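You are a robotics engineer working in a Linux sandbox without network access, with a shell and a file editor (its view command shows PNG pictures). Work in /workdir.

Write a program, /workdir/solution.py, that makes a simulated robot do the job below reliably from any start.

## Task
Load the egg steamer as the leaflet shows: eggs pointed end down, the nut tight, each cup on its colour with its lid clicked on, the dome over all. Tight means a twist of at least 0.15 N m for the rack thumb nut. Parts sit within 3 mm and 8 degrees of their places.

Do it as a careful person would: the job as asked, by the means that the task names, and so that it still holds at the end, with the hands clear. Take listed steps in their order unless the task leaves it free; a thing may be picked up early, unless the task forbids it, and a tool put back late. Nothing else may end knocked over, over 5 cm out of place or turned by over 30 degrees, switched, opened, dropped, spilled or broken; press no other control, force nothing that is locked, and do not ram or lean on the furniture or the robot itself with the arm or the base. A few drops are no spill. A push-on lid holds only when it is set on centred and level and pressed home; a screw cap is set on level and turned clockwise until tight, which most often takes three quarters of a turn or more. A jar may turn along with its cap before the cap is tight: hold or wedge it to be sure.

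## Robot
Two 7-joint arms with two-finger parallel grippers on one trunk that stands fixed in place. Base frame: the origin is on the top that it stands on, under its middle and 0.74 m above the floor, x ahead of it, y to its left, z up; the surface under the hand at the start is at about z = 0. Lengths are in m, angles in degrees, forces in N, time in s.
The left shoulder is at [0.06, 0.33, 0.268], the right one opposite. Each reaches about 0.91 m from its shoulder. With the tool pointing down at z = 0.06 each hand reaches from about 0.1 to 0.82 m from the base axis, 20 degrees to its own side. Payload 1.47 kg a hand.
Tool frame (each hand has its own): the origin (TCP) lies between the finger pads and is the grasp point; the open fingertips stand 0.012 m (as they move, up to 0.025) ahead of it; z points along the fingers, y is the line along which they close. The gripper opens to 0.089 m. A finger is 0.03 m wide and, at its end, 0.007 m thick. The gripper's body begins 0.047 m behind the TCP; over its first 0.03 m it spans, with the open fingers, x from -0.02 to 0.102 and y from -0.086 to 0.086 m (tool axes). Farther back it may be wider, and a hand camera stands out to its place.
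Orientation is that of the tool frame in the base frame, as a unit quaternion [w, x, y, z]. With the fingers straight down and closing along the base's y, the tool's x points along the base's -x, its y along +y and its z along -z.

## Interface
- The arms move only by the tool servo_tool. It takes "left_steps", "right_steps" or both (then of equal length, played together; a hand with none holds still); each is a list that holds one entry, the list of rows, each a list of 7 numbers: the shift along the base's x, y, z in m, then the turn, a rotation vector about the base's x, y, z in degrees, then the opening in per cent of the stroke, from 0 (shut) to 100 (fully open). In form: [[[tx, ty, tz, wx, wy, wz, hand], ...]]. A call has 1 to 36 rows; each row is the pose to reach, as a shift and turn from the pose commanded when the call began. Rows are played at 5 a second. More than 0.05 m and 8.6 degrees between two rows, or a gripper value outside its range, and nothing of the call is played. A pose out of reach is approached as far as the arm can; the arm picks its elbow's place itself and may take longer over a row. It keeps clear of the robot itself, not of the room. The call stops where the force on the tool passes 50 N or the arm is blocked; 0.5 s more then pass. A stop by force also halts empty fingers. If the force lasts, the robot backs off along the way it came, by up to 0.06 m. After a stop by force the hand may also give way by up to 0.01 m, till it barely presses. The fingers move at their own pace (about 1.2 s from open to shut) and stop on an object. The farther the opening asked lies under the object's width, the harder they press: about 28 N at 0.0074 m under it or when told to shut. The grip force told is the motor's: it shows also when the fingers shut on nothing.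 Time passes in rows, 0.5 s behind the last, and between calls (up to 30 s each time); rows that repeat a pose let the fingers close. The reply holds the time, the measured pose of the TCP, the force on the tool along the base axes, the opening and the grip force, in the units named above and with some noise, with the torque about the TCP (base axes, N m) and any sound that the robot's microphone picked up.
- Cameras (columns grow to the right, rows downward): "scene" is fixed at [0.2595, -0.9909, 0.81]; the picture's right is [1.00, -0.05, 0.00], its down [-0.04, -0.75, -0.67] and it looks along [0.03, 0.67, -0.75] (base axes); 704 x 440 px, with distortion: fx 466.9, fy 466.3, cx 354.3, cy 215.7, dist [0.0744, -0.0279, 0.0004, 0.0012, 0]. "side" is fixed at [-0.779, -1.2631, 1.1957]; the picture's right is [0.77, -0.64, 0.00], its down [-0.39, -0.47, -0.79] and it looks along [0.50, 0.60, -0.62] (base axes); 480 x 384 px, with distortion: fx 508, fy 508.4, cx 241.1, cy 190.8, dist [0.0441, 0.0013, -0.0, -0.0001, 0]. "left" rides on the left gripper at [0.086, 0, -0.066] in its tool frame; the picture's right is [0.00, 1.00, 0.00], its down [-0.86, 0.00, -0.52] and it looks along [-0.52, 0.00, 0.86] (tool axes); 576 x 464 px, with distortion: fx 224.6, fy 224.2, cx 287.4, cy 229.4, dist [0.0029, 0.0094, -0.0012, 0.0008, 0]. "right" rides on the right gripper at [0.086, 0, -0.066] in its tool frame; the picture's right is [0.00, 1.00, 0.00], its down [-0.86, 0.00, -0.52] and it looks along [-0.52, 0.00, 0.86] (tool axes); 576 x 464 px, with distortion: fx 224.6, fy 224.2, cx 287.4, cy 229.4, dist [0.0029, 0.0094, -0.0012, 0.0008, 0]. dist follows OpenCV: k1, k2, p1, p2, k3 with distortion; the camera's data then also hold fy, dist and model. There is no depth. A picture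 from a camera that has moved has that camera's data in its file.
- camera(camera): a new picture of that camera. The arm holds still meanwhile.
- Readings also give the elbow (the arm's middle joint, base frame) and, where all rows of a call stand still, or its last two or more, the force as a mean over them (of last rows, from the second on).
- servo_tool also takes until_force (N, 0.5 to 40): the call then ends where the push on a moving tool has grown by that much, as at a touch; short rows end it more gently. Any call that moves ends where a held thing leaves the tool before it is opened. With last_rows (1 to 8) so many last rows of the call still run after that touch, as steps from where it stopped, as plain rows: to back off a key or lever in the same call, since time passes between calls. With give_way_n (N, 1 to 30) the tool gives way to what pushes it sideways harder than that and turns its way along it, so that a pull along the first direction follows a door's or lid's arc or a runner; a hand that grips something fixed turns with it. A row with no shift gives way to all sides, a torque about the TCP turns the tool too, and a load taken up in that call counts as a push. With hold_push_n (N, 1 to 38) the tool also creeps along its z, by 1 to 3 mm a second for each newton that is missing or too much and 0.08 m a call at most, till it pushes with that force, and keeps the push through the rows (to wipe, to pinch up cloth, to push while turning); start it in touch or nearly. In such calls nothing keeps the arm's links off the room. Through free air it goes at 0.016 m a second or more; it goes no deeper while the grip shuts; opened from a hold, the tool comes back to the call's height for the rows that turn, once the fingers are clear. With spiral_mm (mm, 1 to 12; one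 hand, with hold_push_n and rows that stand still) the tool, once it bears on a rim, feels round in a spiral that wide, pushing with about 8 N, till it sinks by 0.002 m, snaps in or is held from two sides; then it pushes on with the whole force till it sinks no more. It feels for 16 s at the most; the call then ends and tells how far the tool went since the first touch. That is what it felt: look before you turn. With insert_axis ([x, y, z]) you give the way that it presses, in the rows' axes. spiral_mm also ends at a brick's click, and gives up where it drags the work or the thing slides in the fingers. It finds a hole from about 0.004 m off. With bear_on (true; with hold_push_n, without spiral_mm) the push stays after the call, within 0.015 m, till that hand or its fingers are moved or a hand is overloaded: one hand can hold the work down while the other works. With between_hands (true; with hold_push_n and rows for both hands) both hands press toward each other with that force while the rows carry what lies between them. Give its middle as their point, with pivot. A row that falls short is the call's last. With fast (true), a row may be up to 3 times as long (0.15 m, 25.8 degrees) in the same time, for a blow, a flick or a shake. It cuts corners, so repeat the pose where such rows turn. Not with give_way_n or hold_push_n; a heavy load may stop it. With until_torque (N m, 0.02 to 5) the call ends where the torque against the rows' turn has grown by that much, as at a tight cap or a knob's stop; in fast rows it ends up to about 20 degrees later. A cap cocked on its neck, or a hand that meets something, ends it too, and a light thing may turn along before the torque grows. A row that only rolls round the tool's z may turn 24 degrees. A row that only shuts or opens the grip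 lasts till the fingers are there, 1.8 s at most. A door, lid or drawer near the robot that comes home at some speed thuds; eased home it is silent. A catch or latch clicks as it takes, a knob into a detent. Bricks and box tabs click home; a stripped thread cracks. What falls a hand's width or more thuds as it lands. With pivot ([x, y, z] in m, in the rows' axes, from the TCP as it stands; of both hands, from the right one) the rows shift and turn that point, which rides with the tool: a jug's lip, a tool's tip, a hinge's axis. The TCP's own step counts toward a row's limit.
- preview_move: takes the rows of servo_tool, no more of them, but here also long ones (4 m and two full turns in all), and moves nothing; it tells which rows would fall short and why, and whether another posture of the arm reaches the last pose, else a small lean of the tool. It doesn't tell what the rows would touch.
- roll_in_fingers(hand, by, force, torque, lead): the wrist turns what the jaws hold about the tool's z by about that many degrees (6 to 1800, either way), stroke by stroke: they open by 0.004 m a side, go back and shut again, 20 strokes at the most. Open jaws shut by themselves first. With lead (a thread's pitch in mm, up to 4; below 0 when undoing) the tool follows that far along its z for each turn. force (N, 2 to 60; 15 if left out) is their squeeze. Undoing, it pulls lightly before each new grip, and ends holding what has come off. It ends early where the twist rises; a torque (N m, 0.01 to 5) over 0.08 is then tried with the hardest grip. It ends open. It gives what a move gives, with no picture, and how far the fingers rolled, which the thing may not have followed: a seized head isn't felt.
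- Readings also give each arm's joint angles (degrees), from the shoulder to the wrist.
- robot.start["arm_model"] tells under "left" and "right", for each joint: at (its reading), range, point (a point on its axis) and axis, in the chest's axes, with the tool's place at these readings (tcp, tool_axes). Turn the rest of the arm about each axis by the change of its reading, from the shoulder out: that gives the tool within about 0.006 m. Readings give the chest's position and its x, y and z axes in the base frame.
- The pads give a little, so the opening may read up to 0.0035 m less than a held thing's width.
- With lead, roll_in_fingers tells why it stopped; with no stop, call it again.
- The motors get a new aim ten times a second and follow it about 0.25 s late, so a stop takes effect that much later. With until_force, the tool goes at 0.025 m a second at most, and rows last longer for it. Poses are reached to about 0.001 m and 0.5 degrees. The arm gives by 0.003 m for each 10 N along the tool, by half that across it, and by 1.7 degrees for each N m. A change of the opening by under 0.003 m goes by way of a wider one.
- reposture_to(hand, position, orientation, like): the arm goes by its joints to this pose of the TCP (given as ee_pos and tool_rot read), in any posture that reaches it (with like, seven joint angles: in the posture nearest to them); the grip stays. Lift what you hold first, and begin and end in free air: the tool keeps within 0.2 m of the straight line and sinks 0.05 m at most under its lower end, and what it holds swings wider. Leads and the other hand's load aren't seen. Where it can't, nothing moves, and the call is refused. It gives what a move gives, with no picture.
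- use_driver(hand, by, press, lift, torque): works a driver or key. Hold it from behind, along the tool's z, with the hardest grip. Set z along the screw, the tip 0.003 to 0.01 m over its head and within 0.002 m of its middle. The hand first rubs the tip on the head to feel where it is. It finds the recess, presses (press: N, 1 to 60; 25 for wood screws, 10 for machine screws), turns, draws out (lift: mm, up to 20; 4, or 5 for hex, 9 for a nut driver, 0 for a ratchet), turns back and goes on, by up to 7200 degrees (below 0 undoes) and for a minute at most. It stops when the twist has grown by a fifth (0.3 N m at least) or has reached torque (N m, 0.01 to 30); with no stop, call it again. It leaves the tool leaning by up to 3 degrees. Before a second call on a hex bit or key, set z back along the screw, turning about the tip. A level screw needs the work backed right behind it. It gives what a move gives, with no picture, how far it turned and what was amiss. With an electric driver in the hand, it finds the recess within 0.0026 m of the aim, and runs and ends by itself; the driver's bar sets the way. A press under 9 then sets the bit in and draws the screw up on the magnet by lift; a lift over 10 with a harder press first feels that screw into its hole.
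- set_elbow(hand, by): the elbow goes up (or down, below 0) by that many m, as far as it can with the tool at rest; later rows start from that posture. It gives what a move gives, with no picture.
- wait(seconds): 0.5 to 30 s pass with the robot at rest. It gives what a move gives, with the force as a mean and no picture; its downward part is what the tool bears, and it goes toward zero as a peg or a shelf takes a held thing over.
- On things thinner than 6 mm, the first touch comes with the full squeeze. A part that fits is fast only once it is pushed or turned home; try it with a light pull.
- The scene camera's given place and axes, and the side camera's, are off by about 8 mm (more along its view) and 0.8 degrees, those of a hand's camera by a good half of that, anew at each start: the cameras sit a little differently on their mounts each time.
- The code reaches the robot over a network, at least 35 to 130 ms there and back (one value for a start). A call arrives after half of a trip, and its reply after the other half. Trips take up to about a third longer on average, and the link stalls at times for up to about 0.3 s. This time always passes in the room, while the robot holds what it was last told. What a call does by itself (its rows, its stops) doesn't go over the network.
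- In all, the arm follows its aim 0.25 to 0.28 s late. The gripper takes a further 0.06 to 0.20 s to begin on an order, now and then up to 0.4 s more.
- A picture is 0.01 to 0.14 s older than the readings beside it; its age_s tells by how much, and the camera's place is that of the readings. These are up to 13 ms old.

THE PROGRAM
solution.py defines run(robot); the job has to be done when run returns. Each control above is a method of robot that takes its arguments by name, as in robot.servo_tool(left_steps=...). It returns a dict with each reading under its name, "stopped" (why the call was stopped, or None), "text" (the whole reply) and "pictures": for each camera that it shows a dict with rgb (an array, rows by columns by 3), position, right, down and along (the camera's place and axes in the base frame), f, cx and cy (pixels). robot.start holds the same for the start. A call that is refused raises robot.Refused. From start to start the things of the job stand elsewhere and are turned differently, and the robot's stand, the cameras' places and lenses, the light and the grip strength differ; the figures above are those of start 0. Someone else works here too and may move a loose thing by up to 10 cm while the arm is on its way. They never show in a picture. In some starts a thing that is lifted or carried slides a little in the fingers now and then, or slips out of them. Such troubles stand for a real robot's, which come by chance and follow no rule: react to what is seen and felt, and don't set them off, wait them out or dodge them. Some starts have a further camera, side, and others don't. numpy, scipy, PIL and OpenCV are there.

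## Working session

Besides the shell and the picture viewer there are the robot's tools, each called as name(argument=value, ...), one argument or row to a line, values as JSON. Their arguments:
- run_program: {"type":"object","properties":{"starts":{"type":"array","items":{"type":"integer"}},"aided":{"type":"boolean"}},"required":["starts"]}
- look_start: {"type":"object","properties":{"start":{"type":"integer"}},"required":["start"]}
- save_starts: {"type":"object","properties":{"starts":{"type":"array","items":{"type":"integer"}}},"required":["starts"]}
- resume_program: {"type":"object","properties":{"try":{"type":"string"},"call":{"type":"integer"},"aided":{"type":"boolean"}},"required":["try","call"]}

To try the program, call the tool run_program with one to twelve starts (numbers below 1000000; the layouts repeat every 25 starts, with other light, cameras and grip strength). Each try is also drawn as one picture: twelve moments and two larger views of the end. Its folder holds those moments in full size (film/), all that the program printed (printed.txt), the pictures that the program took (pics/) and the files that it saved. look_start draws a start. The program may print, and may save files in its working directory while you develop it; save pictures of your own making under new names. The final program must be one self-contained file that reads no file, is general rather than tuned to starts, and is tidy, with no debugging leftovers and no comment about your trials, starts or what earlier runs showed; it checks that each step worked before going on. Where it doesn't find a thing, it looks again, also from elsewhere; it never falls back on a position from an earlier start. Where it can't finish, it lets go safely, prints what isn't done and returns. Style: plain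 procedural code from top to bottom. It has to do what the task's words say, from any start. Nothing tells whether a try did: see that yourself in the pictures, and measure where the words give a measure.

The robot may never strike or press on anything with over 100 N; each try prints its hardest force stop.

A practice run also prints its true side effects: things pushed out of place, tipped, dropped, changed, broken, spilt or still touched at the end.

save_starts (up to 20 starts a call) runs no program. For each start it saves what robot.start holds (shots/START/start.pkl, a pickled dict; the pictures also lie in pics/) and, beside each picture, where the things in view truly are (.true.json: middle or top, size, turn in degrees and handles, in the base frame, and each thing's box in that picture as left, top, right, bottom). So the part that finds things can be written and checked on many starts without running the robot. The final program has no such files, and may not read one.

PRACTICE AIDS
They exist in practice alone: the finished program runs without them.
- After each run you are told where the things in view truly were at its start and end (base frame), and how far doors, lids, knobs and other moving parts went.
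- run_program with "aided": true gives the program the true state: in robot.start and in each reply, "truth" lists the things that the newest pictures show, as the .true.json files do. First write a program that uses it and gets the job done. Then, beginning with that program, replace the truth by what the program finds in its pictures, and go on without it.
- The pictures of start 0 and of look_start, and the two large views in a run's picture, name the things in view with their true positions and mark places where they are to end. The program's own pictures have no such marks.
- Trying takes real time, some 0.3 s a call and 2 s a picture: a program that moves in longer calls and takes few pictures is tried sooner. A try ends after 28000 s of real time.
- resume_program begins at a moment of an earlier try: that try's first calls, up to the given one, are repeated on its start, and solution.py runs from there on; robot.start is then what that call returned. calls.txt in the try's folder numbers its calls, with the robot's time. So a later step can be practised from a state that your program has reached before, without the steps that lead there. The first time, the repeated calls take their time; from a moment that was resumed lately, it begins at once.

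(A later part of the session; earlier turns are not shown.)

```bash
cd /workdir && ls && wc -l src/*.py && cat build.sh && cat src/a_head.py src/b_parts.py
```

```text
build.sh
ctx.sh
dev_ba.py
dev_core.py
dev_dims.py
dev_fing.py
dev_plan.py
dev_sec.py
dev_v.py
dv.py
ed.py
geo.py
lib_move.py
mkheld.py
mkset.py
pics
runs
shots
solution.py
src
start0
t_askew.py
t_close.py
t_col.py
t_seated.py
t_seated2.py
t_survey.py
t_tier.py
t_tier2.py
tmp
tools_mont.py
tools_view.py
  102 src/a_head.py
  139 src/b_parts.py
  226 src/c_vision.py
   71 src/collect1.py
  162 src/d_find.py
   87 src/e_room.py
  172 src/f_move.py
  134 src/h_plan.py
  195 src/i_look.py
  285 src/j_work.py
   73 src/z_dev.py
 1646 total
#!/bin/bash
cd /workdir/src; cat a_head.py b_parts.py c_vision.py d_find.py e_room.py f_move.py h_plan.py i_look.py j_work.py > ../solution.py
[ "$1" = dev ] && cat z_dev.py >> ../solution.py
cd ..; python3 -c "import ast;ast.parse(open('solution.py').read())"; wc -l solution.py
"""Load the egg steamer as its leaflet shows.

Order of work: egg rack, six eggs, tier post, cup rack, thumb nut, four cups,
four lids, dome. Parts are found by fitting their outlines to the pictures of
the hand cameras. Every part is looked at again before it is gripped, while it
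is held and after it is set down.

Lengths are in m and angles in degrees. A hand pose is [x, y, z, yaw, lean]:
yaw is the direction in which the hand's camera stands out, and lean tips the
hand about the line along which its fingers close, camera downward.
"""
import re
from types import SimpleNamespace

import cv2
import numpy as np
from scipy.spatial.transform import Rotation

HANDS = ("left", "right")
OTHER = {"left": "right", "right": "left"}
SHOULDER = {"left": np.array([0.06, 0.33, 0.268]), "right": np.array([0.06, -0.33, 0.268])}
MIRROR = {"left": -1, "right": 1}
PARKED = {"left": (0.6, 75, 0.35, 0, 0), "right": (0.6, -75, 0.32, 0, 0)}
STROKE = 0.089
CAMERA_AT = np.array([0.0864, 0.0, -0.0661])
CAMERA_AXES = np.array([[0.0, -0.8559, -0.5171], [1.0, 0.0, 0.0], [0.0, -0.5171, 0.8559]])
AREA = np.array([[-0.02, -0.82], [0.68, 0.44]])
# The robot's own trunk and arm columns, as upright cylinders (x, y, radius, bottom, top).
STAND = np.array([[0.0, 0.0, 0.054, 0, 0.06], [0.022, 0.0, 0.04, 0.06, 0.112], [-0.02, 0.0, 0.04, 0.06, 0.112],
                  [-0.07, 0.0, 0.04, 0.06, 0.5]]
                 + [[0.06, y, *rest] for y in (0.33, -0.33)
                    for rest in ((0.063, 0, 0.014), (0.048, 0, 0.16), (0.06, 0.16, 0.33))])
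UP = np.array([0.0, 0.0, 1.0, 0.0, 0.0])
BARRED = 100.0

job = SimpleNamespace()


class Trouble(Exception):
    """A step did not go as it should."""


# ---------------------------------------------------------------- geometry

def wrap(angle, period=360):
    return (angle + period / 2) % period - period / 2


def toward(angle):
    a = np.radians(angle)
    return np.stack([np.cos(a), np.sin(a), np.zeros_like(a)], -1)


def bearing(vector):
    return np.degrees(np.arctan2(vector[..., 1], vector[..., 0]))


def flat_length(vector):
    return np.hypot(vector[..., 0], vector[..., 1])


def unit(vector):
    return vector / (np.linalg.norm(vector, axis=-1, keepdims=True) + 1e-12)


def turned(points, angle):
    c, s = np.cos(np.radians(angle)), np.sin(np.radians(angle))
    x, y = c * points[..., 0] - s * points[..., 1], s * points[..., 0] + c * points[..., 1]
    return np.stack([x, y, points[..., 2] + 0 * x], -1)


def tool_axes(poses):
    """Matrices whose columns are the tool's x, y and z."""
    lean = np.radians(poses[..., 4])
    c, s, zero = np.cos(lean), np.sin(lean), 0 * lean
    columns = [c, zero, -s], [zero, zero - 1, zero], [-s, zero, -c]
    return np.stack([turned(np.stack(column, -1), poses[..., 3]) for column in columns], -1)


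def as_pose(at, axes):
    """Hand poses from the tool's places and axes."""
    lean = np.degrees(np.arctan2(-axes[..., 2, 0], -axes[..., 2, 2]))
    return np.stack([*np.moveaxis(at, -1, 0), bearing(axes[..., 1]) + 90, lean], -1)


def to_polar(hand, poses):
    """Poses as radius, heading, height, wrist twist and lean about the hand's shoulder."""
    out = poses[..., :3] - SHOULDER[hand]
    heading = bearing(out)
    twist = wrap(poses[..., 3] - heading)
    return np.stack([flat_length(out), heading, poses[..., 2], twist, poses[..., 4]], -1)


def from_polar(hand, polar):
    radius, heading, z, twist, lean = np.moveaxis(np.asarray(polar, float), -1, 0)
    x, y, _ = np.moveaxis(SHOULDER[hand] + np.asarray(radius)[..., None] * toward(heading), -1, 0)
    return np.stack([x, y, z, heading + twist, lean], -1)


def grid(*axes):
    return np.stack(np.meshgrid(*axes, indexing="ij"), -1).reshape(-1, len(axes)).astype(float)


# ------------------------------------------------------------------- parts

def lathe(*profile, at=(0, 0, 0)):
    """Points on a round body, from (radius, height) pairs."""
    ring = toward(np.arange(0, 360, 6.0))
    return np.concatenate([ring * radius + at + z * UP[:3] for radius, z in profile])


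def block(half_x, half_y, *heights):
    return grid([-half_x, half_x], [-half_y, half_y], heights)


def dots(radius, z, count=8):
    return toward(np.arange(count) * 360 / count) * radius + z * UP[:3]


def shape(edges, solids, marks, period=0, masks_itself=False, **hues):
    """What a part looks like and what room it takes.

    Edges are convex bodies, each with the colour step from outside its outline to inside, and NEAR
    or FAR if only that side of it shows. Solids are upright cylinders (x, y, radius, height) that
    hold the part. At its marks it shows hues within the given ranges. Period is the turn after
    which it looks the same, 0 for a round part.
    """
    return SimpleNamespace(edges=edges, solids=np.array(solids, float), marks=marks, hues=hues,
                           period=period, masks_itself=masks_itself, radius=solids[0][2])


NEAR, FAR = 1, -1
LIGHT, DARK, ANY = (1, 0, 0), (-1, 0, 0), (0, 0, 0)
RED, NOT_RED, YELLOW, BLUE = (0, 1, 0), (0, -1, 0), (0, 0, 1), (0, -0.4, -0.9)
TINT = {"orange": (0, 0.7, 0.7), "green": (0, -0.7, 0.7)}
GREY = {"red": (-0.09, 0.12), "yellow": (-0.18, 0.2)}
EGG_SEATS, CUP_SEATS = dots(0.0531, 0, 6), turned(dots(0.049, 0, 4), 45)
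CUP_COLOURS = ("green", "orange", "green", "orange")
EGG_PROFILE = [(0.0212 * np.sin(a) * (1 + 0.15 * np.cos(a)), 0.0323 + 0.029 * np.cos(a))
               for a in np.linspace(0, np.pi, 25)]

COUNTS = {"egg rack": 1, "base": 1, "cup rack": 1, "dome": 1, "cup": 4, "egg": 6, "post": 1, "nut": 1, "lid": 4}
SHAPES = {
    "base": shape(
        [(lathe((0.0897, 0.011), (0.0897, 0.0387)), RED), (lathe((0.0903, 0.04), (0.0903, 0.0546)), ANY)],
        [(0, 0, 0.09, 0.054), (0, 0, 0.009, 0.078)],
        dots(0.09, 0.025, 24), masks_itself=True, red=(0.5, 2), yellow=(0.1, 0.65)),
    "egg rack": shape(
        [(lathe((radius, 0.0194), at=seat), step)
         for seat in EGG_SEATS for radius, step in ((0.0217, LIGHT), (0.0185, DARK))],
        [(0, 0, 0.078, 0.0042), (0, 0, 0.016, 0.02)] + [(x, y, 0.0217, 0.0194) for x, y, _ in EGG_SEATS],
        np.r_[dots(0.035, 0.015), dots(0.065, 0.015, 12)], period=60, grain=(0.03, 0.2), **GREY),
    "hub": shape([(block(0.013, 0.0095, 0.02), LIGHT), (block(0.0085, 0.005, 0.016), DARK)], [(0, 0, 0.016, 0.02)], None),
    "egg": shape(
        [(lathe(*EGG_PROFILE), TINT["orange"])],
        [(0, 0, 0.0215, 0.046), (0, 0, 0.02, 0.052), (0, 0, 0.017, 0.057), (0, 0, 0.012, 0.0613)],
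        dots(0.015, 0.037), red=(0.3, 0.58), yellow=(0.3, 0.68)),
    "post": shape(
        [(block(0.0128, 0.0091, 0, 0.0475), DARK)],
        [(0, 0, 0.016, 0.048), (0, 0, 0.009, 0.068), (0, 0, 0.005, 0.082)],
        np.r_[dots(0.007, 0.005, 4), dots(0.007, 0.045, 4)], period=180, light=(0, 0.6), **GREY),
    "cup rack": shape(
        [(lathe((0.0276, 0.0043), (0.0276, 0.011), at=seat), TINT[colour])
         for seat, colour in zip(CUP_SEATS, CUP_COLOURS)] + [(lathe((0.077, 0), (0.077, 0.0043)), BLUE)],
        [(0, 0, 0.077, 0.0043), (0, 0, 0.016, 0.02)] + [(x, y, 0.0276, 0.011) for x, y, _ in CUP_SEATS],
        np.r_[dots(0.035, 0.004), dots(0.065, 0.004, 12)], period=180, masks_itself=True,
        red=(-0.35, -0.06), yellow=(-0.6, -0.12)),
    "nut": shape(
        [(lathe((0.0126, 0.0005), (0.0125, 0.0178)), YELLOW), (lathe((0.0125, 0.0178)), (0.5, 0, 0.85))],
        [(0, 0, 0.0128, 0.018)],
        dots(0.008, 0.014), red=(0.05, 0.38), yellow=(0.5, 1.5)),
    "cup": shape(
        [(lathe((0.0218, 0.001), (0.0232, 0.03)), YELLOW), (lathe((0.0216, 0.03)), LIGHT, NEAR),
         (lathe((0.0213, 0.0267)), LIGHT, FAR)],
        [(0, 0, 0.023, 0.03)],
        dots(0.014, 0.027), red=(-0.03, 0.34), yellow=(0.2, 0.65)),
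    "lid": shape(
        [(lathe((0.0265, 0.0103)), LIGHT), (lathe((0.0265, 0), (0.0265, 0.0103)), ANY)], [(0, 0, 0.0265, 0.0103)],
        dots(0.02, 0.0103), light=(1.08, 9), **GREY),
    "dome": shape(
        [(lathe((0.085, 0), (0.085, 0.0082)), (-0.4, 0.9, 0)), (lathe((0.0178, 0.1238), (0.0153, 0.148)), DARK)],
        [(0, 0, 0.085, 0.112), (0, 0, 0.065, 0.124), (0, 0, 0.018, 0.149)],
        dots(0.011, 0.142), light=(0, 0.65), **GREY),
}


def new_thing(kind, at, yaw=0.0):
    return SimpleNamespace(kind=kind, at=np.array(at, float), axes=turned(np.eye(3), yaw).T,
                           colour=None, seat=None, lost=False, done=False)


def moved(things, shift=0.0, turn=(0, 0, 0), centre=0.0):
    """Copies of the things, turned by a rotation vector about the centre and then shifted."""
    turn = Rotation.from_rotvec(turn, degrees=True).as_matrix()
    copies = [SimpleNamespace(**vars(thing)) for thing in things]
    for thing in copies:
        thing.at, thing.axes = centre + turn @ (thing.at - centre) + shift, turn @ thing.axes
    return copies


def known(without=None):
    """The things whose places are known. What is in the steamer is lost along with the base."""
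    return [thing for thing in job.things
            if not (thing.lost or thing.seat and job.base.lost or thing is without)]


def yaw_of(thing):
    return float(bearing(thing.axes[:, 0]))


def tilt_of(thing, up=UP[:3]):
    return np.degrees(np.arccos(min(1, thing.axes[:, 2] @ up)))


def middle_of(thing):
    return thing.at + thing.axes[:, 2] * SHAPES[thing.kind].edges[0][0][:, 2].mean()


def solids_of(things):
    """Upright cylinders (x, y, radius, bottom, top) that hold these things."""
    rows = [np.empty((0, 5))]
    for thing in things:
        x, y, radius, height = SHAPES[thing.kind].solids.T
        middles = thing.at + np.column_stack([x, y, height / 2]) @ thing.axes.T
        sine, cosine = flat_length(thing.axes[:, 2]), abs(thing.axes[2, 2])
        half = height / 2 * cosine + radius * sine
        rows.append(np.column_stack([middles[:, :2], radius + height / 2 * sine, middles[:, 2] - half, middles[:, 2] + half]))
    return np.concatenate(rows)


def fingertip(opening):
    """How far the fingertips stand ahead of the TCP."""
    return np.sqrt(0.055**2 - (opening / 2 - 0.009)**2) - 0.030


def finger_sections(opening):
    """Cross-sections (z, half width, inner y, outer y) of one finger, from its tip back."""
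    sections = np.array([(0, 13, 0, 7), (-16, 15, 0, 7), (-18, 15, 0, 12), (-40, 15, 0, 13),
                         (-48, 17, 0, 22), (-62, 19, 0, 44), (-85, 19, 0, 44)]) / 1000
    return sections + [fingertip(opening), 0, opening / 2, opening / 2]
```

```bash
cd /workdir && cat src/c_vision.py
```

```text
# ------------------------------------------------------------------ vision

def make_view(hand, picture, opening):
    """A picture as brightness, redness and yellowness, with the pose it was taken from."""
    u, _, vt = np.linalg.svd(np.array([picture["right"], picture["down"], picture["along"]]).T)
    view = SimpleNamespace(hand=hand, lens=picture, frame=u @ vt, position=np.array(picture["position"]))
    view.tool = view.frame @ CAMERA_AXES.T
    view.tcp = view.position - view.tool @ CAMERA_AT
    mix = np.array([[1 / 3, 1, 0.5], [1 / 3, -1, 0.5], [1 / 3, 0, -1]])
    colour = (picture["rgb"] * job.balance[hand]) @ mix
    view.colour = cv2.GaussianBlur(colour.astype(np.float32), (0, 0), 0.6)
    view.hues = hues_of(view.colour)
    aim_view(view)
    view.free = np.zeros(colour.shape[:2], np.uint8)
    view.free[4:385, 4:-4] = 1
    sections = finger_sections(opening)
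    for side in (-1, 1):
        corners = np.stack([grid([-x, x], [side * inner, side * outer], [z]) for z, x, inner, outer in sections])
        spots = pixels(view, view.tcp + corners @ view.tool.T).astype(np.int32)
        for k in range(len(sections) - 1):
            cv2.fillConvexPoly(view.free, cv2.convexHull(spots[k:k + 2].reshape(-1, 2)), 0)
    view.free = cv2.erode(view.free, np.ones((7, 7), np.uint8))
    return view


def hues_of(colour):
    """Measures of each pixel that do not hang on the strength of the light."""
    bright = colour[..., 0] + 10
    small = cv2.resize(np.clip(bright * 0.7, 1, 255).astype(np.uint8), None, fx=0.25, fy=0.25)
    around = cv2.resize(cv2.medianBlur(small, 41), bright.shape[::-1]) / np.float32(0.7)
    grain = cv2.blur(np.abs(bright / cv2.blur(bright, (9, 9)) - 1), (9, 9))
    return {"light": bright / around, "red": colour[..., 1] / bright, "yellow": colour[..., 2] / bright, "grain": grain}


def aim_view(view):
    """Place the camera as its measured mount says."""
    mount = job.mount[view.hand]
    view.eye = view.position + view.frame @ mount[:3]
    view.axes = view.frame @ Rotation.from_rotvec(mount[3:], degrees=True).as_matrix()


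def pixels(view, points):
    local = (points - view.eye) @ view.axes
    x, y = np.moveaxis(np.clip(local[..., :2] / np.maximum(local[..., 2:], 1e-3), -3, 3), -1, 0)
    k1, k2, p1, p2, k3 = view.lens["dist"]
    r2 = x * x + y * y
    swell = 1 + r2 * (k1 + r2 * (k2 + r2 * k3))
    u = x * swell + 2 * p1 * x * y + p2 * (r2 + 2 * x * x)
    v = y * swell + 2 * p2 * x * y + p1 * (r2 + 2 * y * y)
    return np.stack([view.lens["cx"] + view.lens["f"] * u, view.lens["cy"] + view.lens["fy"] * v], -1)


def sample(image, spots, method=cv2.INTER_LINEAR):
    flat = spots.reshape(-1, 2).astype(np.float32)
    padded = np.resize(flat, (len(flat) // 512 + 1, 512, 2)) if len(flat) else np.zeros((1, 1, 2), np.float32)
    values = cv2.remap(image, padded, None, method).reshape(-1, *image.shape[2:])
    return values[:len(flat)].reshape(spots.shape[:-1] + image.shape[2:])


def hidden(points, eye, solids):
    """Which points lie behind or in one of these cylinders, as seen from the eye."""
    ray = (eye - points)[:, None]
    to_axis = solids[:, :2] - points[:, None, :2]
    rise = np.where(np.abs(ray[..., 2]) < 1e-6, 1e-6, ray[..., 2])
    ends = np.sort([(solids[:, k] - points[:, 2:]) / rise for k in (3, 4)], axis=0)
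    first, last = np.maximum(ends[0], 0), np.minimum(ends[1], 1)
    nearest = (to_axis * ray[..., :2]).sum(-1) / ((ray[..., :2]**2).sum(-1) + 1e-12)
    miss = to_axis - ray[..., :2] * np.clip(nearest, first, last)[..., None]
    return ((first < last) & (flat_length(miss) < solids[:, 2])).any(1)


def outline(view, thing, others=(), spacing=2.5):
    """The thing's outline as the camera should see it: points, inward normals and colour steps.

    The normals are one pixel long, and longer where a pixel covers less than 0.8 mm.
    """
    form, rows = SHAPES[thing.kind], []
    for body, step, *facing in form.edges:
        points = thing.at + body @ thing.axes.T
        spots = pixels(view, points)
        order = cv2.convexHull(spots.astype(np.float32), returnPoints=False)[:, 0]
        order = np.r_[order, order[0]]
        sides = np.diff(spots[order], axis=0)
        along = np.r_[0, np.cumsum(flat_length(sides) + 1e-9)]
        count = int(np.clip(along[-1] / spacing, 12, 120))
        marks = (np.arange(count) + 0.5) * along[-1] / count
        side = np.searchsorted(along, marks) - 1
        share = ((marks - along[side]) / np.diff(along)[side])[:, None]
        rim = points[order[side]] * (1 - share) + points[order[side + 1]] * share
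        shown = unit(rim - points.mean(0)) @ toward(bearing(view.eye - thing.at)) * sum(facing) > -0.01 + 0.3 * len(facing)
        rows.append(np.column_stack([rim, unit(sides[side, ::-1] * [-1, 1]), np.tile(step, (count, 1))])[shown])
    rows = np.concatenate(rows)
    screens = np.concatenate([STAND, solids_of(others) + [0, 0, 0.001, 0, -0.001]])
    if form.masks_itself:
        screens = np.concatenate([screens, solids_of([thing]) - [0, 0, 0.002, 0, 0.001]])
    seen = sample(view.free, pixels(view, rows[:, :3]), cv2.INTER_NEAREST) > 0
    seen &= ~hidden(rows[:, :3], view.eye, screens)
    stretch = np.clip(0.0008 * view.lens["f"] / np.linalg.norm(rows[seen, :3] - view.eye, axis=1), 1, 2.5)
    return SimpleNamespace(points=rows[seen, :3], normals=rows[seen, 3:5] * stretch[:, None], steps=rows[seen, 5:],
                           count=int(seen.sum()), share=seen.mean())


def step_size(change, steps):
    """How much of a colour change runs the expected way."""
    return np.where(steps.any(-1), (change * steps).sum(-1), np.linalg.norm(change, axis=-1))


def edge_gaps(view, line, reach):
    """For each outline point: how many pixels inward the picture's edge lies, and if there is one."""
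    offsets = np.arange(-reach - 1.5, reach + 1.51, 0.5)
    tangents = line.normals[:, ::-1] * [1, -1]
    spots = pixels(view, line.points)[:, None] + line.normals[:, None] * offsets[:, None]
    strips = [sample(view.colour, spots + k * tangents[:, None], cv2.INTER_CUBIC) for k in (-1, 0, 1)]
    profile = sum(strips) / 3
    change = profile[:, 2:] - profile[:, :-2]
    rise = step_size(change, line.steps[:, None])
    across = np.abs(step_size(strips[2] - strips[0], line.steps[:, None]))[:, 2:-2] / 2
    straight = across < 0.6 * rise[:, 1:-1]
    rise = np.hypot(rise, 0.5 * change[..., 0]) * np.clip(rise / 2, 0, 1)
    before, peak, after = rise[:, :-2], rise[:, 1:-1], rise[:, 2:]
    offsets = offsets[2:-2]
    merit = np.where((peak >= before) & (peak > after) & (peak > 2) & straight,
                     peak * np.exp(-0.5 * (offsets / reach)**2), 0)
    best = np.arange(len(merit)), merit.argmax(1)
    shift = 0.25 * (before[best] - after[best]) / np.minimum(before[best] - 2 * peak[best] + after[best], -1e-6)
    return offsets[best[1]] + np.clip(shift, -0.25, 0.25), merit[best] > 0


def edge_rates(view, line, centre):
    """Pixels that each outline point moves inward for a shift and a turn about the centre."""
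    travels = pixels(view, line.points[:, None] + 1e-5 * np.eye(3)) - pixels(view, line.points)[:, None]
    rates = (travels * line.normals[:, None]).sum(-1) / (line.normals**2).sum(1, keepdims=True) / 1e-5
    return np.column_stack([rates, np.radians(np.cross(line.points - centre, rates))])


def solve(rates, gaps, drift, reach, trust=1.0):
    """Robust least squares for a step of unknowns that have a spread of 1 and have drifted so far."""
    step = np.zeros(len(drift))
    for scale in np.geomspace(reach, max(0.4, reach / 5), 5):
        weights = trust / (1 + ((gaps - rates @ step) / scale)**2)**2 / (4 * scale**2)
        normal = rates.T @ (rates * weights[:, None]) + np.eye(len(drift))
        step = np.linalg.solve(normal, rates.T @ (gaps * weights) - drift)
    return step


def slack(x=0.0, y=0.0, z=0.0, roll=0.0, pitch=0.0, yaw=0.0, heading=0.0):
    """How far a fit may move a thing, along and about axes turned to this heading."""
    return np.kron(np.eye(2), turned(np.eye(3), heading).T) * [x, y, z, roll, pitch, yaw]


def fit(things, views, freedom, others=(), centre=None, wide=False):
    """Move the things as one body until their outlines lie on the pictures' edges, sought narrowly or widely.

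    Returns moved copies, the share of the visible outline that matches and the share that is visible.
    """
    centre = things[0].at if centre is None else centre
    drift = np.zeros(6)
    for reach in (6.5,) * wide + (4, 2.5, 1.5, 1.5):
        rates, gaps, count, share = [np.empty((0, 6))], [np.empty(0)], 0, 0.0
        for view in views:
            for thing in things:
                line = outline(view, thing, [t for t in things if t is not thing] + list(others))
                gap, found = edge_gaps(view, line, reach)
                rates.append(edge_rates(view, line, centre)[found] @ freedom)
                gaps.append(gap[found])
                count, share = count + line.count, max(share, line.share)
        rates, gaps = np.concatenate(rates), np.concatenate(gaps)
        step = solve(rates, gaps, drift, reach, trust=min(1, 40 / (len(gaps) + 1)))
        drift += step
        things = moved(things, *np.split(freedom @ step, 2), centre)
    return things, (np.abs(gaps - rates @ step) < 0.8).sum() / (count + 6), share


def best_fit(options, views, freedom, others=(), centre=None, wide=False):
    """Fit several guesses at the same things. The first one stands unless another matches clearly better."""
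    fits = [fit(things, views, freedom, others, centre, wide) for things in options]
    return max(fits, key=lambda result: result[1] + 0.12 * (result is fits[0]))


def match_score(view, thing, shifts, others=()):
    """How well the outline, moved by each of these shifts, runs along the right colour steps."""
    line = outline(view, thing, others, spacing=5)
    spots = pixels(view, line.points + shifts[:, None])
    change = sample(view.colour, spots + 1.3 * line.normals) - sample(view.colour, spots - 1.3 * line.normals)
    return np.tanh(step_size(change, line.steps) / 10).sum(1) / (line.count + 4)


def search(guesses, views, radius, others=(), ways=np.eye(3)[:2]):
    """Of these guesses at a thing, the one that best matches the pictures, shifted along these ways to where it does."""
    pitch = 1.3 * min(np.linalg.norm(guesses[0].at - view.eye) / view.lens["f"] for view in views)
    pitch = max(pitch, 0.0022 if len(ways) == 3 else 0.001)
    line = np.arange(-(radius // pitch), radius // pitch + 1) * pitch
    shifts = grid(*[line] * len(ways)) @ ways
    scores = np.array([sum(match_score(view, guess, shifts, others) for view in views) for guess in guesses])
    best, shift = np.unravel_index(scores.argmax(), scores.shape)
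    return moved([guesses[best]], shifts[shift])


def calibrate(hand, landmark, views):
    """Measure how the hand's camera sits on its mount from several pictures of one thing."""
    others, sightings = known(landmark), []
    for view in views:
        guesses = [new_thing(landmark.kind, landmark.at, yaw_of(landmark) + turn) for turn in (-4, 0, 4)]
        start = search(guesses, [view], 0.02, others)
        (guess,), match, share = fit(start, [view], slack(0.01, 0.01, 0.01, 1, 1, 3), others)
        if match > 0.6 and share > 0.5:
            line = outline(view, guess, others)
            gap, found = edge_gaps(view, line, 1.5)
            spots = pixels(view, line.points) + line.normals * gap[:, None]
            sightings.append((view, (line.points[found] - guess.at) @ guess.axes, line.normals[found], spots[found]))
    spread, freedom = np.array([0.004, 0.004, 0.008, 0.5, 0.5, 0.5]), slack(0.02, 0.02, yaw=10)
    for reach in (20, 5, 1.5) if sightings else ():
        rates, gaps = [], []
        for view, body, normals, spots in sightings:
            line = SimpleNamespace(points=landmark.at + body @ landmark.axes.T, normals=normals)
            by_camera = -edge_rates(view, line, view.eye) @ np.kron(np.eye(2), view.frame) * spread
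            rates.append(np.column_stack([by_camera, edge_rates(view, line, landmark.at) @ freedom]))
            gaps.append(((spots - pixels(view, line.points)) * normals).sum(1) / (normals**2).sum(1))
        step = solve(np.concatenate(rates), np.concatenate(gaps), np.r_[job.mount[hand] / spread, np.zeros(6)], reach)
        job.mount[hand] = job.mount[hand] + step[:6] * spread
        adopt(landmark, *moved([landmark], *np.split(freedom @ step[6:], 2), landmark.at))
        for view in views:
            aim_view(view)
    return len(sightings) >= 3 and np.mean(np.abs(np.concatenate(gaps) - np.concatenate(rates) @ step) < 0.8) > 0.8
```

```bash
cd /workdir && cat src/d_find.py
```

```text
def hue_score(view, kind, spots):
    """For a thing of this kind at each spot: the share of its marks that show its hues."""
    form, cue = SHAPES[kind], view.free.astype(np.float32)
    for name, (low, high) in form.hues.items():
        cue *= (view.hues[name] > low) & (view.hues[name] < high)
    return sample(cue, pixels(view, spots[..., None, :] + form.marks)).mean(-1)


def overlaps(thing, others):
    return any(flat_length(thing.at - other.at) < SHAPES[thing.kind].radius + SHAPES[other.kind].radius - 0.006
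               for other in others)


def on_table(spots):
    """Which spots lie in the working area and off the robot's own feet."""
    feet = STAND[STAND[:, 3] == 0]
    clear = (flat_length(spots[..., None, :2] - feet[:, :2]) > feet[:, 2]).all(-1)
    return clear & ((spots[..., :2] > AREA[0]) & (spots[..., :2] < AREA[1])).all(-1)


def level_slack(kind, spread=0.01):
    return slack(spread, spread, yaw=8 if SHAPES[kind].period else 0)


def likely_spots(kind, views, others, around=None):
    """Vacant spots on the table where the pictures show the hues of this kind of thing."""
    low, high = AREA if around is None else (around[:2] - 0.15, around[:2] + 0.15)
    radius, xs, ys = SHAPES[kind].radius, np.arange(low[0], high[0], 0.005), np.arange(low[1], high[1], 0.005)
    spots = grid(xs, ys, [0]).reshape(len(xs), len(ys), 3)
    votes = 0
    for view in views:
        score = hue_score(view, kind, spots)
        votes += np.maximum(cv2.GaussianBlur(score, (0, 0), 0.5 + radius * 15)
                            - 0.8 * cv2.GaussianBlur(score, (0, 0), 2 + radius * 200), 0)
    votes *= on_table(spots)
    for other in others:
        votes *= flat_length(spots - other.at) > radius + SHAPES[other.kind].radius - 0.012
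    peaks = votes == cv2.dilate(votes, np.ones([2 * int(radius / 0.005) + 1] * 2, np.uint8))
    peaks &= votes > (0.03 if kind == "base" else 0.25)
    return spots[peaks][np.argsort(-votes[peaks])][:4 if radius > 0.05 else 60]


def find(kind, views, others):
    """Things of this kind that stand on the table beside the others, the surest first."""
    form, found = SHAPES[kind], []
    yaws = np.arange(0, form.period or 1, 5 if form.period == 60 else 12)
    for spot in likely_spots(kind, views, others):
        shares = np.array([outline(view, new_thing(kind, spot), others, spacing=8).share for view in views])
        merits = shares * [hue_score(view, kind, spot) / np.linalg.norm(spot - view.eye) for view in views]
        seeing = [view for view, share in zip(views, shares) if share > 0.2]
        best = [views[k] for k in np.argsort(-merits)[:4] if merits[k] > 0]
        for group in [best] * bool(best and form.period and job.calibrated) + [[view] for view in best[:2]]:
            start = search([new_thing(kind, spot, yaw) for yaw in yaws], group, 0.007 + 0.2 * form.radius, others)
            (guess,), match, share = fit(start, group, level_slack(kind), others)
            if match > 0.45 and share > 0.2:
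                (guess,), match, _ = fit([guess], seeing if job.calibrated else group, level_slack(kind), others)
                hue = max(hue_score(view, kind, guess.at) for view in seeing + group)
                if match > 0.4 and on_table(guess.at) and hue > (0.08 if kind == "base" else 0.5):
                    found.append((match * shares.sum() / (shares.sum() + 0.5), guess))
                    break
    kept = []
    for _, guess in sorted(found, key=lambda pair: -pair[0]):
        if not overlaps(guess, kept + list(others)):
            kept.append(guess)
    return kept


def stances(thing, spot):
    """Guesses at how a thing may stand or lie at a spot, each with its middle as high as if it stood."""
    form = SHAPES[thing.kind]
    tilts = {"egg": (20, 40, 65, 90), "post": (90,), "nut": (90,), "cup": (10,), "lid": (10,)}.get(thing.kind, ())
    angles = np.r_[grid(yaw_of(thing) + np.arange(-12, 13, 6 if form.period else 30), [0], [0]),
                   grid(range(0, 360, 24), tilts, (0, 90) if form.period else (0,))]
    upright = new_thing(thing.kind, spot)
    return [moved([upright], 0, turn, middle_of(upright))[0]
            for turn in Rotation.from_euler("ZYZ", angles, degrees=True).as_rotvec(degrees=True)]


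def find_askew(thing, views, spots):
    """The thing, in whatever way it stands or lies near one of these spots, and how well it matches."""
    others, best = known(thing), (thing, 0)
    for spot in spots:
        (guess,) = search(stances(thing, spot), views, 0.016, others, np.eye(3))
        freedom = slack(0.004, 0.004, 0.004, 25, 25, 10)
        (guess,), match, share = fit([guess], views, freedom, others, middle_of(guess), wide=True)
        if tilt_of(guess) < 4 and abs(guess.at[2]) < 0.004:
            level = new_thing(thing.kind, guess.at * [1, 1, 0], yaw_of(guess))
            (guess,), match, share = fit([level], views, level_slack(thing.kind), others)
        if match > best[1] and share > 0.3:
            best = guess, match
        if best[1] > 0.7:
            break
    return best


def settle_hub(rack, views):
    """Turn the egg rack by sixths until its oblong hub lies as the pictures show it."""
    options = [new_thing("hub", rack.at, yaw_of(rack) + turn) for turn in (0, 60, 120)]
    scores = [sum(match_score(view, hub, np.zeros((1, 3)))[0] / np.linalg.norm(view.eye - hub.at)**2 for view in views)
              for hub in options]
    rack.axes = options[int(np.argmax(scores))].axes


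def settle_rings(rack, views):
    """Turn the cup rack by a quarter if its orange rings show where the green ones were thought to be."""
    rings = rack.at + (CUP_SEATS[:, None] + dots(0.026, 0.01, 24)) @ rack.axes.T
    redness = sum(sample(view.hues["red"] * view.free, pixels(view, rings)).sum(1) for view in views)
    if redness @ [1 if colour == "green" else -1 for colour in CUP_COLOURS] > 0:
        rack.axes = turned(rack.axes.T, 90).T


def wall_redness(thing, view, radius, heights, count):
    """Redness at each bearing round an upright wall, and whether the camera sees the wall there."""
    points = thing.at + np.stack([dots(radius, z, count) for z in heights])
    screens = np.concatenate([STAND, solids_of(known(thing))])
    spots = pixels(view, points)
    seen = sample(view.free, spots, cv2.INTER_NEAREST).all(0) & ~hidden(points[0], view.eye, screens)
    seen &= (unit(view.eye - points[0]) * dots(1, 0, count)).sum(1) > 0.15
    return sample(view.hues["red"], spots).mean(0), seen


def cup_colour(cup, views):
    walls = [wall_redness(cup, view, 0.022, (0.012, 0.02), 24) for view in views]
    redness = np.concatenate([red[seen] for red, seen in walls])
    if len(redness) >= 3:
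        return "orange" if np.median(redness) > 0.08 else "green"
    return None


def panel_bearing(base, view):
    """Which way the black panel in the base's red band faces, if this picture shows one or both of its ends."""
    red, seen = wall_redness(base, view, 0.0902, (0.027, 0.03), 720)
    merit, ends = 0, 0
    for side in (-1, 1):
        inward = (np.arange(720)[:, None] + side * np.arange(46, 14, -1)) % 720
        outside, inside = red[inward[:, :7]].mean(1), red[inward[:, 7:14]].mean(1)
        shown = seen[inward].all(1)
        merit += np.where(shown, outside - inside - 0.17, 0)
        ends += shown & (outside - inside > 0.25) & (red[inward[:, 7:]].mean(1) < 0.33)
    merit = merit * (ends > 0)
    return merit.argmax() / 2 if merit.max() > 0.08 else None


def sighting(thing, view):
    """The thing as the picture shows it near its last place, how well it matches and how much of it shows."""
    others = known(thing)
    options = [[thing], search([thing], [view], 0.008, others)]
    (guess,), match, share = best_fit(options, [view], level_slack(thing.kind, 0.002), others)
    return guess, match, share


def fit_held(thing, view):
    """Where the picture shows a thing in the fingers, in which it may slide up or down and swing."""
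    across, pads = view.tool[:, 1], view.tcp + 0.015 * view.tool[:, 2]
    swings = [moved([thing], 0, angle * across, pads)[0] for angle in (0, -5, 5, -10, 10)]
    options = [[thing], search(swings, [view], 0.01, ways=UP[None, :3])]
    freedom = slack(0.0007, 0.0005, 0.001, 0.5, 1.5, 1 if SHAPES[thing.kind].period else 0, bearing(across) + 90)
    (guess,), match, _ = best_fit(options, [view], freedom, centre=pads)
    return guess, match
```

```bash
cd /workdir && cat src/e_room.py src/f_move.py
```

```text
# ---------------------------------------------------------- room and reach

def slab(low, high, spacing):
    """Points on the faces of a box."""
    points = grid(*[np.linspace(a, b, int(np.ceil((b - a) / spacing)) + 1) for a, b in zip(low, high)])
    return points[(np.isclose(points, low) | np.isclose(points, high)).any(1)]


def hand_points(opening):
    """Points on the skin of the fingers, the gripper's body and the camera, in the tool frame."""
    sections = finger_sections(opening)
    levels = np.sort(np.r_[sections[:, 0], sections[0, 0] - [0.005, 0.01, 0.023, 0.029, 0.035, 0.055, 0.073]])
    rims = []
    for z, x, inner, outer in np.column_stack([np.interp(levels, sections[::-1, 0], column[::-1])
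                                               for column in sections.T]):
        rims.append(grid(np.linspace(-x, x, 5), [-outer, -inner, inner, outer], [z]))
    body = [slab((-x, -y, z), (x, y, z), 0.02) for z, x, y in
            ((-0.047, 0.02, 0.04), (-0.07, 0.038, 0.055), (-0.09, 0.04, 0.058), (-0.11, 0.04, 0.06))]
    wrist = [dots(radius, z, 12) for z, radius in ((-0.13, 0.058), (-0.16, 0.055), (-0.2, 0.05), (-0.25, 0.06))]
    camera = [slab((0.066, -0.019, -0.088), (0.106, 0.019, -0.045), 0.012),
              grid([0.055], [-0.015, 0.015], [-0.095, -0.11])]
    return np.concatenate(rims + body + wrist + camera)


def obstacles(without=None):
    return np.concatenate([STAND, job.tray, solids_of(known(without))])


def clearance(points, poses, solids):
    """For each pose: the least distance from these tool points to the cylinders, and their least height.

    The room behind the racks, where the leaflet leans, counts as taken.
    """
    axes = tool_axes(poses).astype(np.float32)
    x, y, z = (axes[:, k] @ points.T.astype(np.float32) + poses[:, k, None].astype(np.float32) for k in range(3))
    behind = np.maximum(np.maximum(job.far_edge + 0.25 * z - x, z - 0.29), -0.2 - y)
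    least, lowest = behind.min(1, initial=0.03), z.min(1)
    spread = np.array([np.min(each, axis=0, initial=9) for each in (x, y, z, -x, -y)]).T
    for cx, cy, radius, _, top in solids.astype(np.float32):
        near = (spread < np.array([cx + radius, cy + radius, top, radius - cx, radius - cy]) + 0.03).all(1)
        if near.any():
            gaps = np.maximum(np.sqrt((x[:, near] - cx)**2 + (y[:, near] - cy)**2) - radius, z[:, near] - top)
            least = np.minimum(least, gaps.min(1))
    return least, lowest


def arm_shape(hand, poses):
    """Distance from shoulder to wrist, and the angle between forearm and tool, with the elbow up."""
    axis = tool_axes(poses)[..., 2]
    hinge = poses[..., :3] - 0.2468 * axis - SHOULDER[hand]
    forearm = toward(bearing(hinge))
    for _ in range(4):
        wrist = hinge - 0.076 * unit(forearm - axis * (forearm * axis).sum(-1, keepdims=True))
        span = np.linalg.norm(wrist, axis=-1)
        bend = np.arccos(np.clip((span**2 + 0.3512**2 - 0.2977**2) / (2 * span * 0.3512), -1, 1))
        slope = np.arctan2(wrist[..., 2], flat_length(wrist)) - bend - np.radians(12.75)
        forearm = toward(bearing(wrist)) * np.cos(slope)[..., None] + np.sin(slope)[..., None] * UP[:3]
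    return span, np.degrees(np.arccos((forearm * axis).sum(-1)))


def column_room(hand, poses):
    """How far the hand stays outside the room that the robot keeps free round its arms' columns."""
    hull = np.r_[[(0.086, 0, -0.07)], dots(1, 0) * [0.035, 0.06, 0] - [0, 0, 0.1], dots(0.025, -0.25)]
    points = poses[..., None, :3] + hull @ tool_axes(poses).swapaxes(-1, -2)
    housing = SHOULDER[OTHER[hand]] + 0.06 * toward(PARKED[OTHER[hand]][1] - MIRROR[hand] * 97.0)
    gaps = [flat_length(points - SHOULDER[side]) - 0.025 * (side != hand) for side in HANDS]
    return np.min(gaps + [flat_length(points - housing) + (points[..., 2] < 0.19)], axis=(0, -1)) - 0.102


def strain(hand, poses):
    """0 where the arm holds these poses with ease, 1 at the limit of its reach, its joints or its room."""
    span, bend = arm_shape(hand, poses)
    twist = np.abs(to_polar(hand, poses)[..., 3])
    return np.max([0 * span, (span - 0.54) / 0.075, (0.2 - span) / 0.06, (40 - bend) / 17, (twist - 90) / 50,
                   1 - column_room(hand, poses) / 0.05], axis=0)


def strain_cost(hand, poses):
    effort = strain(hand, poses)
    return effort**2 + np.where(effort > 1, BARRED * effort, 0)


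def squeeze_cost(gaps, wanted):
    return 2 * np.clip(1 - gaps / wanted, 0, None)**2 + np.where(gaps < 0.001, BARRED * (1 - gaps / 0.02), 0)


# ------------------------------------------------------------------ motion

def command(name, **arguments):
    """Call a control of the robot and keep its readings. Returns why it stopped, if it did."""
    job.reading = getattr(job.robot, name)(**arguments)
    job.heard += " ".join(re.findall(r"heard: .*", job.reading["text"]))
    return job.reading["stopped"] or ""


def tool_frame(hand):
    w, x, y, z = job.reading[hand + "_tool_rot"]
    return np.array(job.reading[hand + "_ee_pos"]), Rotation.from_quat([x, y, z, w]).as_matrix()


def pose_of(hand):
    return as_pose(*tool_frame(hand))


def play(hand, poses, **options):
    """Take the hand through these poses. Returns whether a touch ended the move."""
    while len(poses):
        count = min(36, np.sum(np.abs(poses[:, 3] - poses[0, 3]) < 150))
        at, axes = tool_frame(hand)
        turns = Rotation.from_matrix(tool_axes(poses[:count]) @ axes.T).as_rotvec(degrees=True)
        rows = np.column_stack([poses[:count, :3] - at, turns, np.full(count, 100 * job.opening[hand] / STROKE)])
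        stopped = command("servo_tool", **{hand + "_steps": [rows.tolist()]}, **options)
        if job.load and (job.reading[job.load.hand + "_opening"] < job.load.least_width or "left the tool" in stopped):
            thing = release()
            thing.at, thing.lost = thing.at * [1, 1, 0], True
            raise Trouble("it slipped out of the fingers")
        if "as much as was asked" in stopped or "hold_push_n" in options:
            return True
        miss = pose_of(hand) - poses[count - 1]
        if stopped or np.linalg.norm(miss[:3]) > 0.012 or np.abs(wrap(miss[3:])).max() > 3:
            raise Trouble(stopped or "the arm fell short of its aim")
        poses = poses[count:]
    return False


def set_fingers(hand, opening):
    job.opening[hand] = opening
    command("servo_tool", **{hand + "_steps": [[[0, 0, 0, 0, 0, 0, 100 * opening / STROKE]]]})


def feel_to(hand, goal, force=5, step=0.004):
    """Go slowly and straight to a pose near by. Returns whether a touch ended the move."""
    start = pose_of(hand)
    way = np.r_[goal[:3] - start[:3], wrap(goal[3:] - start[3:])]
    count = int(max(np.linalg.norm(way[:3]) / step, np.abs(way[3:]).max() / 2)) + 1
    return play(hand, start + way * np.arange(1, count + 1)[:, None] / count, until_force=force)


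def home_in(hand, goal):
    """Take out what is left of the arm's error at a pose."""
    for _ in range(3):
        if np.linalg.norm(pose_of(hand)[:3] - goal[:3]) > 0.0007:
            play(hand, goal[None])


def leg(hand, start, end, straight=False):
    """Poses between two polar poses, round the shoulder or straight, with a gentle start and stop."""
    first, last = from_polar(hand, start), from_polar(hand, end)
    way = end - start
    length = np.linalg.norm([way[0], way[2], np.radians(way[1]) * max(start[0], end[0])])
    rows = max(length / 0.04, np.hypot(way[1] + way[3], way[4]) / 7.5)
    if rows < 0.02:
        return np.empty((0, 5))
    share = np.linspace(0, 1, int(1.5 * rows) + 3)[1:, None]
    share = share**2 * (3 - 2 * share)
    return first + (last - first) * share if straight else from_polar(hand, start + way * share)


def slowed(hand, poses):
    """The same way in the short steps that suit a loaded hand, shortest up and down."""
    start = pose_of(hand)
    start[3] = poses[0, 3] + wrap(start[3] - poses[0, 3])
    poses = np.vstack([start, poses])
    steps = np.diff(poses, axis=0)
    rows = np.r_[0, np.cumsum(np.maximum(np.hypot(flat_length(steps) / 0.022, steps[:, 2] / 0.006), 1))]
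    ticks = np.linspace(0, rows[-1], int(rows[-1]) + 2)[1:]
    return np.column_stack([np.interp(ticks, rows, column) for column in poses.T])


def hazard(hand, poses, points, solids):
    """What it costs to pass these poses: time, strain, nearness to things and flying lower than they stand."""
    gaps, lowest = clearance(points, poses, solids)
    loose = solids[len(STAND):]
    near = flat_length(poses[:, None, :2] - loose[:, :2]) < loose[:, 2] + 0.14
    unseen = solids_of([thing for thing in job.things if thing.lost or thing.seat and job.base.lost])
    headroom = lowest - (near * loose[:, 4]).max(1, initial=unseen[:, 4].max(initial=0))
    return 0.1 + strain_cost(hand, poses) + 4 * squeeze_cost(gaps, 0.02) + 0.5 * np.clip(1 - headroom / 0.025, 0, 2)


def cheapest(hand, routes, points, solids):
    """Of these lists of polar poses, the cost, the legs and the end of the one that is best to follow."""
    best = np.inf, [], None
    for stops, straight in routes:
        legs = [leg(hand, a, b, straight) for a, b in zip(stops, stops[1:])]
        legs = [poses for poses in legs if len(poses)]
        cost = sum(0.3 + hazard(hand, poses, points, solids).sum() for poses in legs)
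        if cost < best[0]:
            best = cost, legs, stops
    return best


def ways_up(polar, height):
    """Ways from a polar pose up to a height: straight, or slanting away from or toward the shoulder."""
    rise = max(height - polar[2], 0)
    ways = [[polar, polar + UP * rise]]
    for first in (0, 0.04) if rise > 0.04 else (0,) if rise else ():
        for shift in (0.07, 0.14) if polar[0] < 0.35 else (-0.07,):
            ways.append([polar, polar + UP * first, polar + UP * rise + [shift, 0, 0, 0, 0]])
    return [(stops, False) for stops in ways]


def route(hand, start, end, points, solids):
    """The legs of a good way from one polar pose to another: up, across and down."""
    routes = []
    for height in np.arange(min(start[2], end[2]), 0.37, 0.03):
        out, back = (cheapest(hand, ways_up(polar, height), points, solids)[2] for polar in (start, end))
        routes += [(out + back[::-1], straight) for straight in (False, True)]
    return cheapest(hand, routes, points, solids)[1]


def travel(hand, goal):
    """Go to a pose by a way that is clear for the hand and for what it holds."""
    points, solids = hand_points(job.opening[hand]), obstacles()
    loaded = job.load and job.load.hand == hand
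    if loaded:
        points, solids = np.concatenate([points, job.load.points]), obstacles(job.load.thing)
    start = to_polar(hand, pose_of(hand))
    wrist = job.reading[hand + "_joint angles"][6] * -MIRROR[hand]
    start[3] = wrist + wrap(start[3] - wrist)
    legs = route(hand, start, to_polar(hand, goal), points, solids)
    gaps, _ = clearance(points, np.concatenate([pose_of(hand)[None], goal[None], *legs]), solids)
    if gaps.min() < min(0.002, gaps[:2].min() - 0.002):
        raise Trouble("there is no clear way")
    for poses in legs:
        play(hand, slowed(hand, poses) if loaded else poses)
        raise_elbow(hand)


def raise_elbow(hand):
    """Bring the elbow back up if it has drifted to the side."""
    elbow, tool = (np.array(job.reading[hand + name]) - SHOULDER[hand] for name in ("_elbow", "_ee_pos"))
    wrist = tool - 0.2468 * tool_frame(hand)[1][:, 2]
    if abs(elbow @ toward(bearing(wrist) + 90)) > 0.09:
        command("set_elbow", hand=hand, by=0.3)


def arm_roll(hand):
    """How far the upper arm has rolled. The shoulder has then turned as far from the hand's heading."""
    return abs(job.reading[hand + "_joint angles"][2])


def park(hand):
    pose = from_polar(hand, PARKED[hand])
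    if np.linalg.norm(pose_of(hand)[:3] - pose[:3]) > 0.02:
        travel(hand, pose)
    if arm_roll(hand) > 15:
        command("reposture_to", hand=hand, position=job.reading[hand + "_ee_pos"],
                orientation=job.reading[hand + "_tool_rot"], like=[MIRROR[hand] * PARKED[hand][1], 25, 0, 70, 0, 90, 0])


def take_turn(hand, opening):
    """Get the other hand out of the way, so that this one can work."""
    park(OTHER[hand])
    if arm_roll(hand) > 90:
        park(hand)
    job.hand, job.opening[hand] = hand, opening
```

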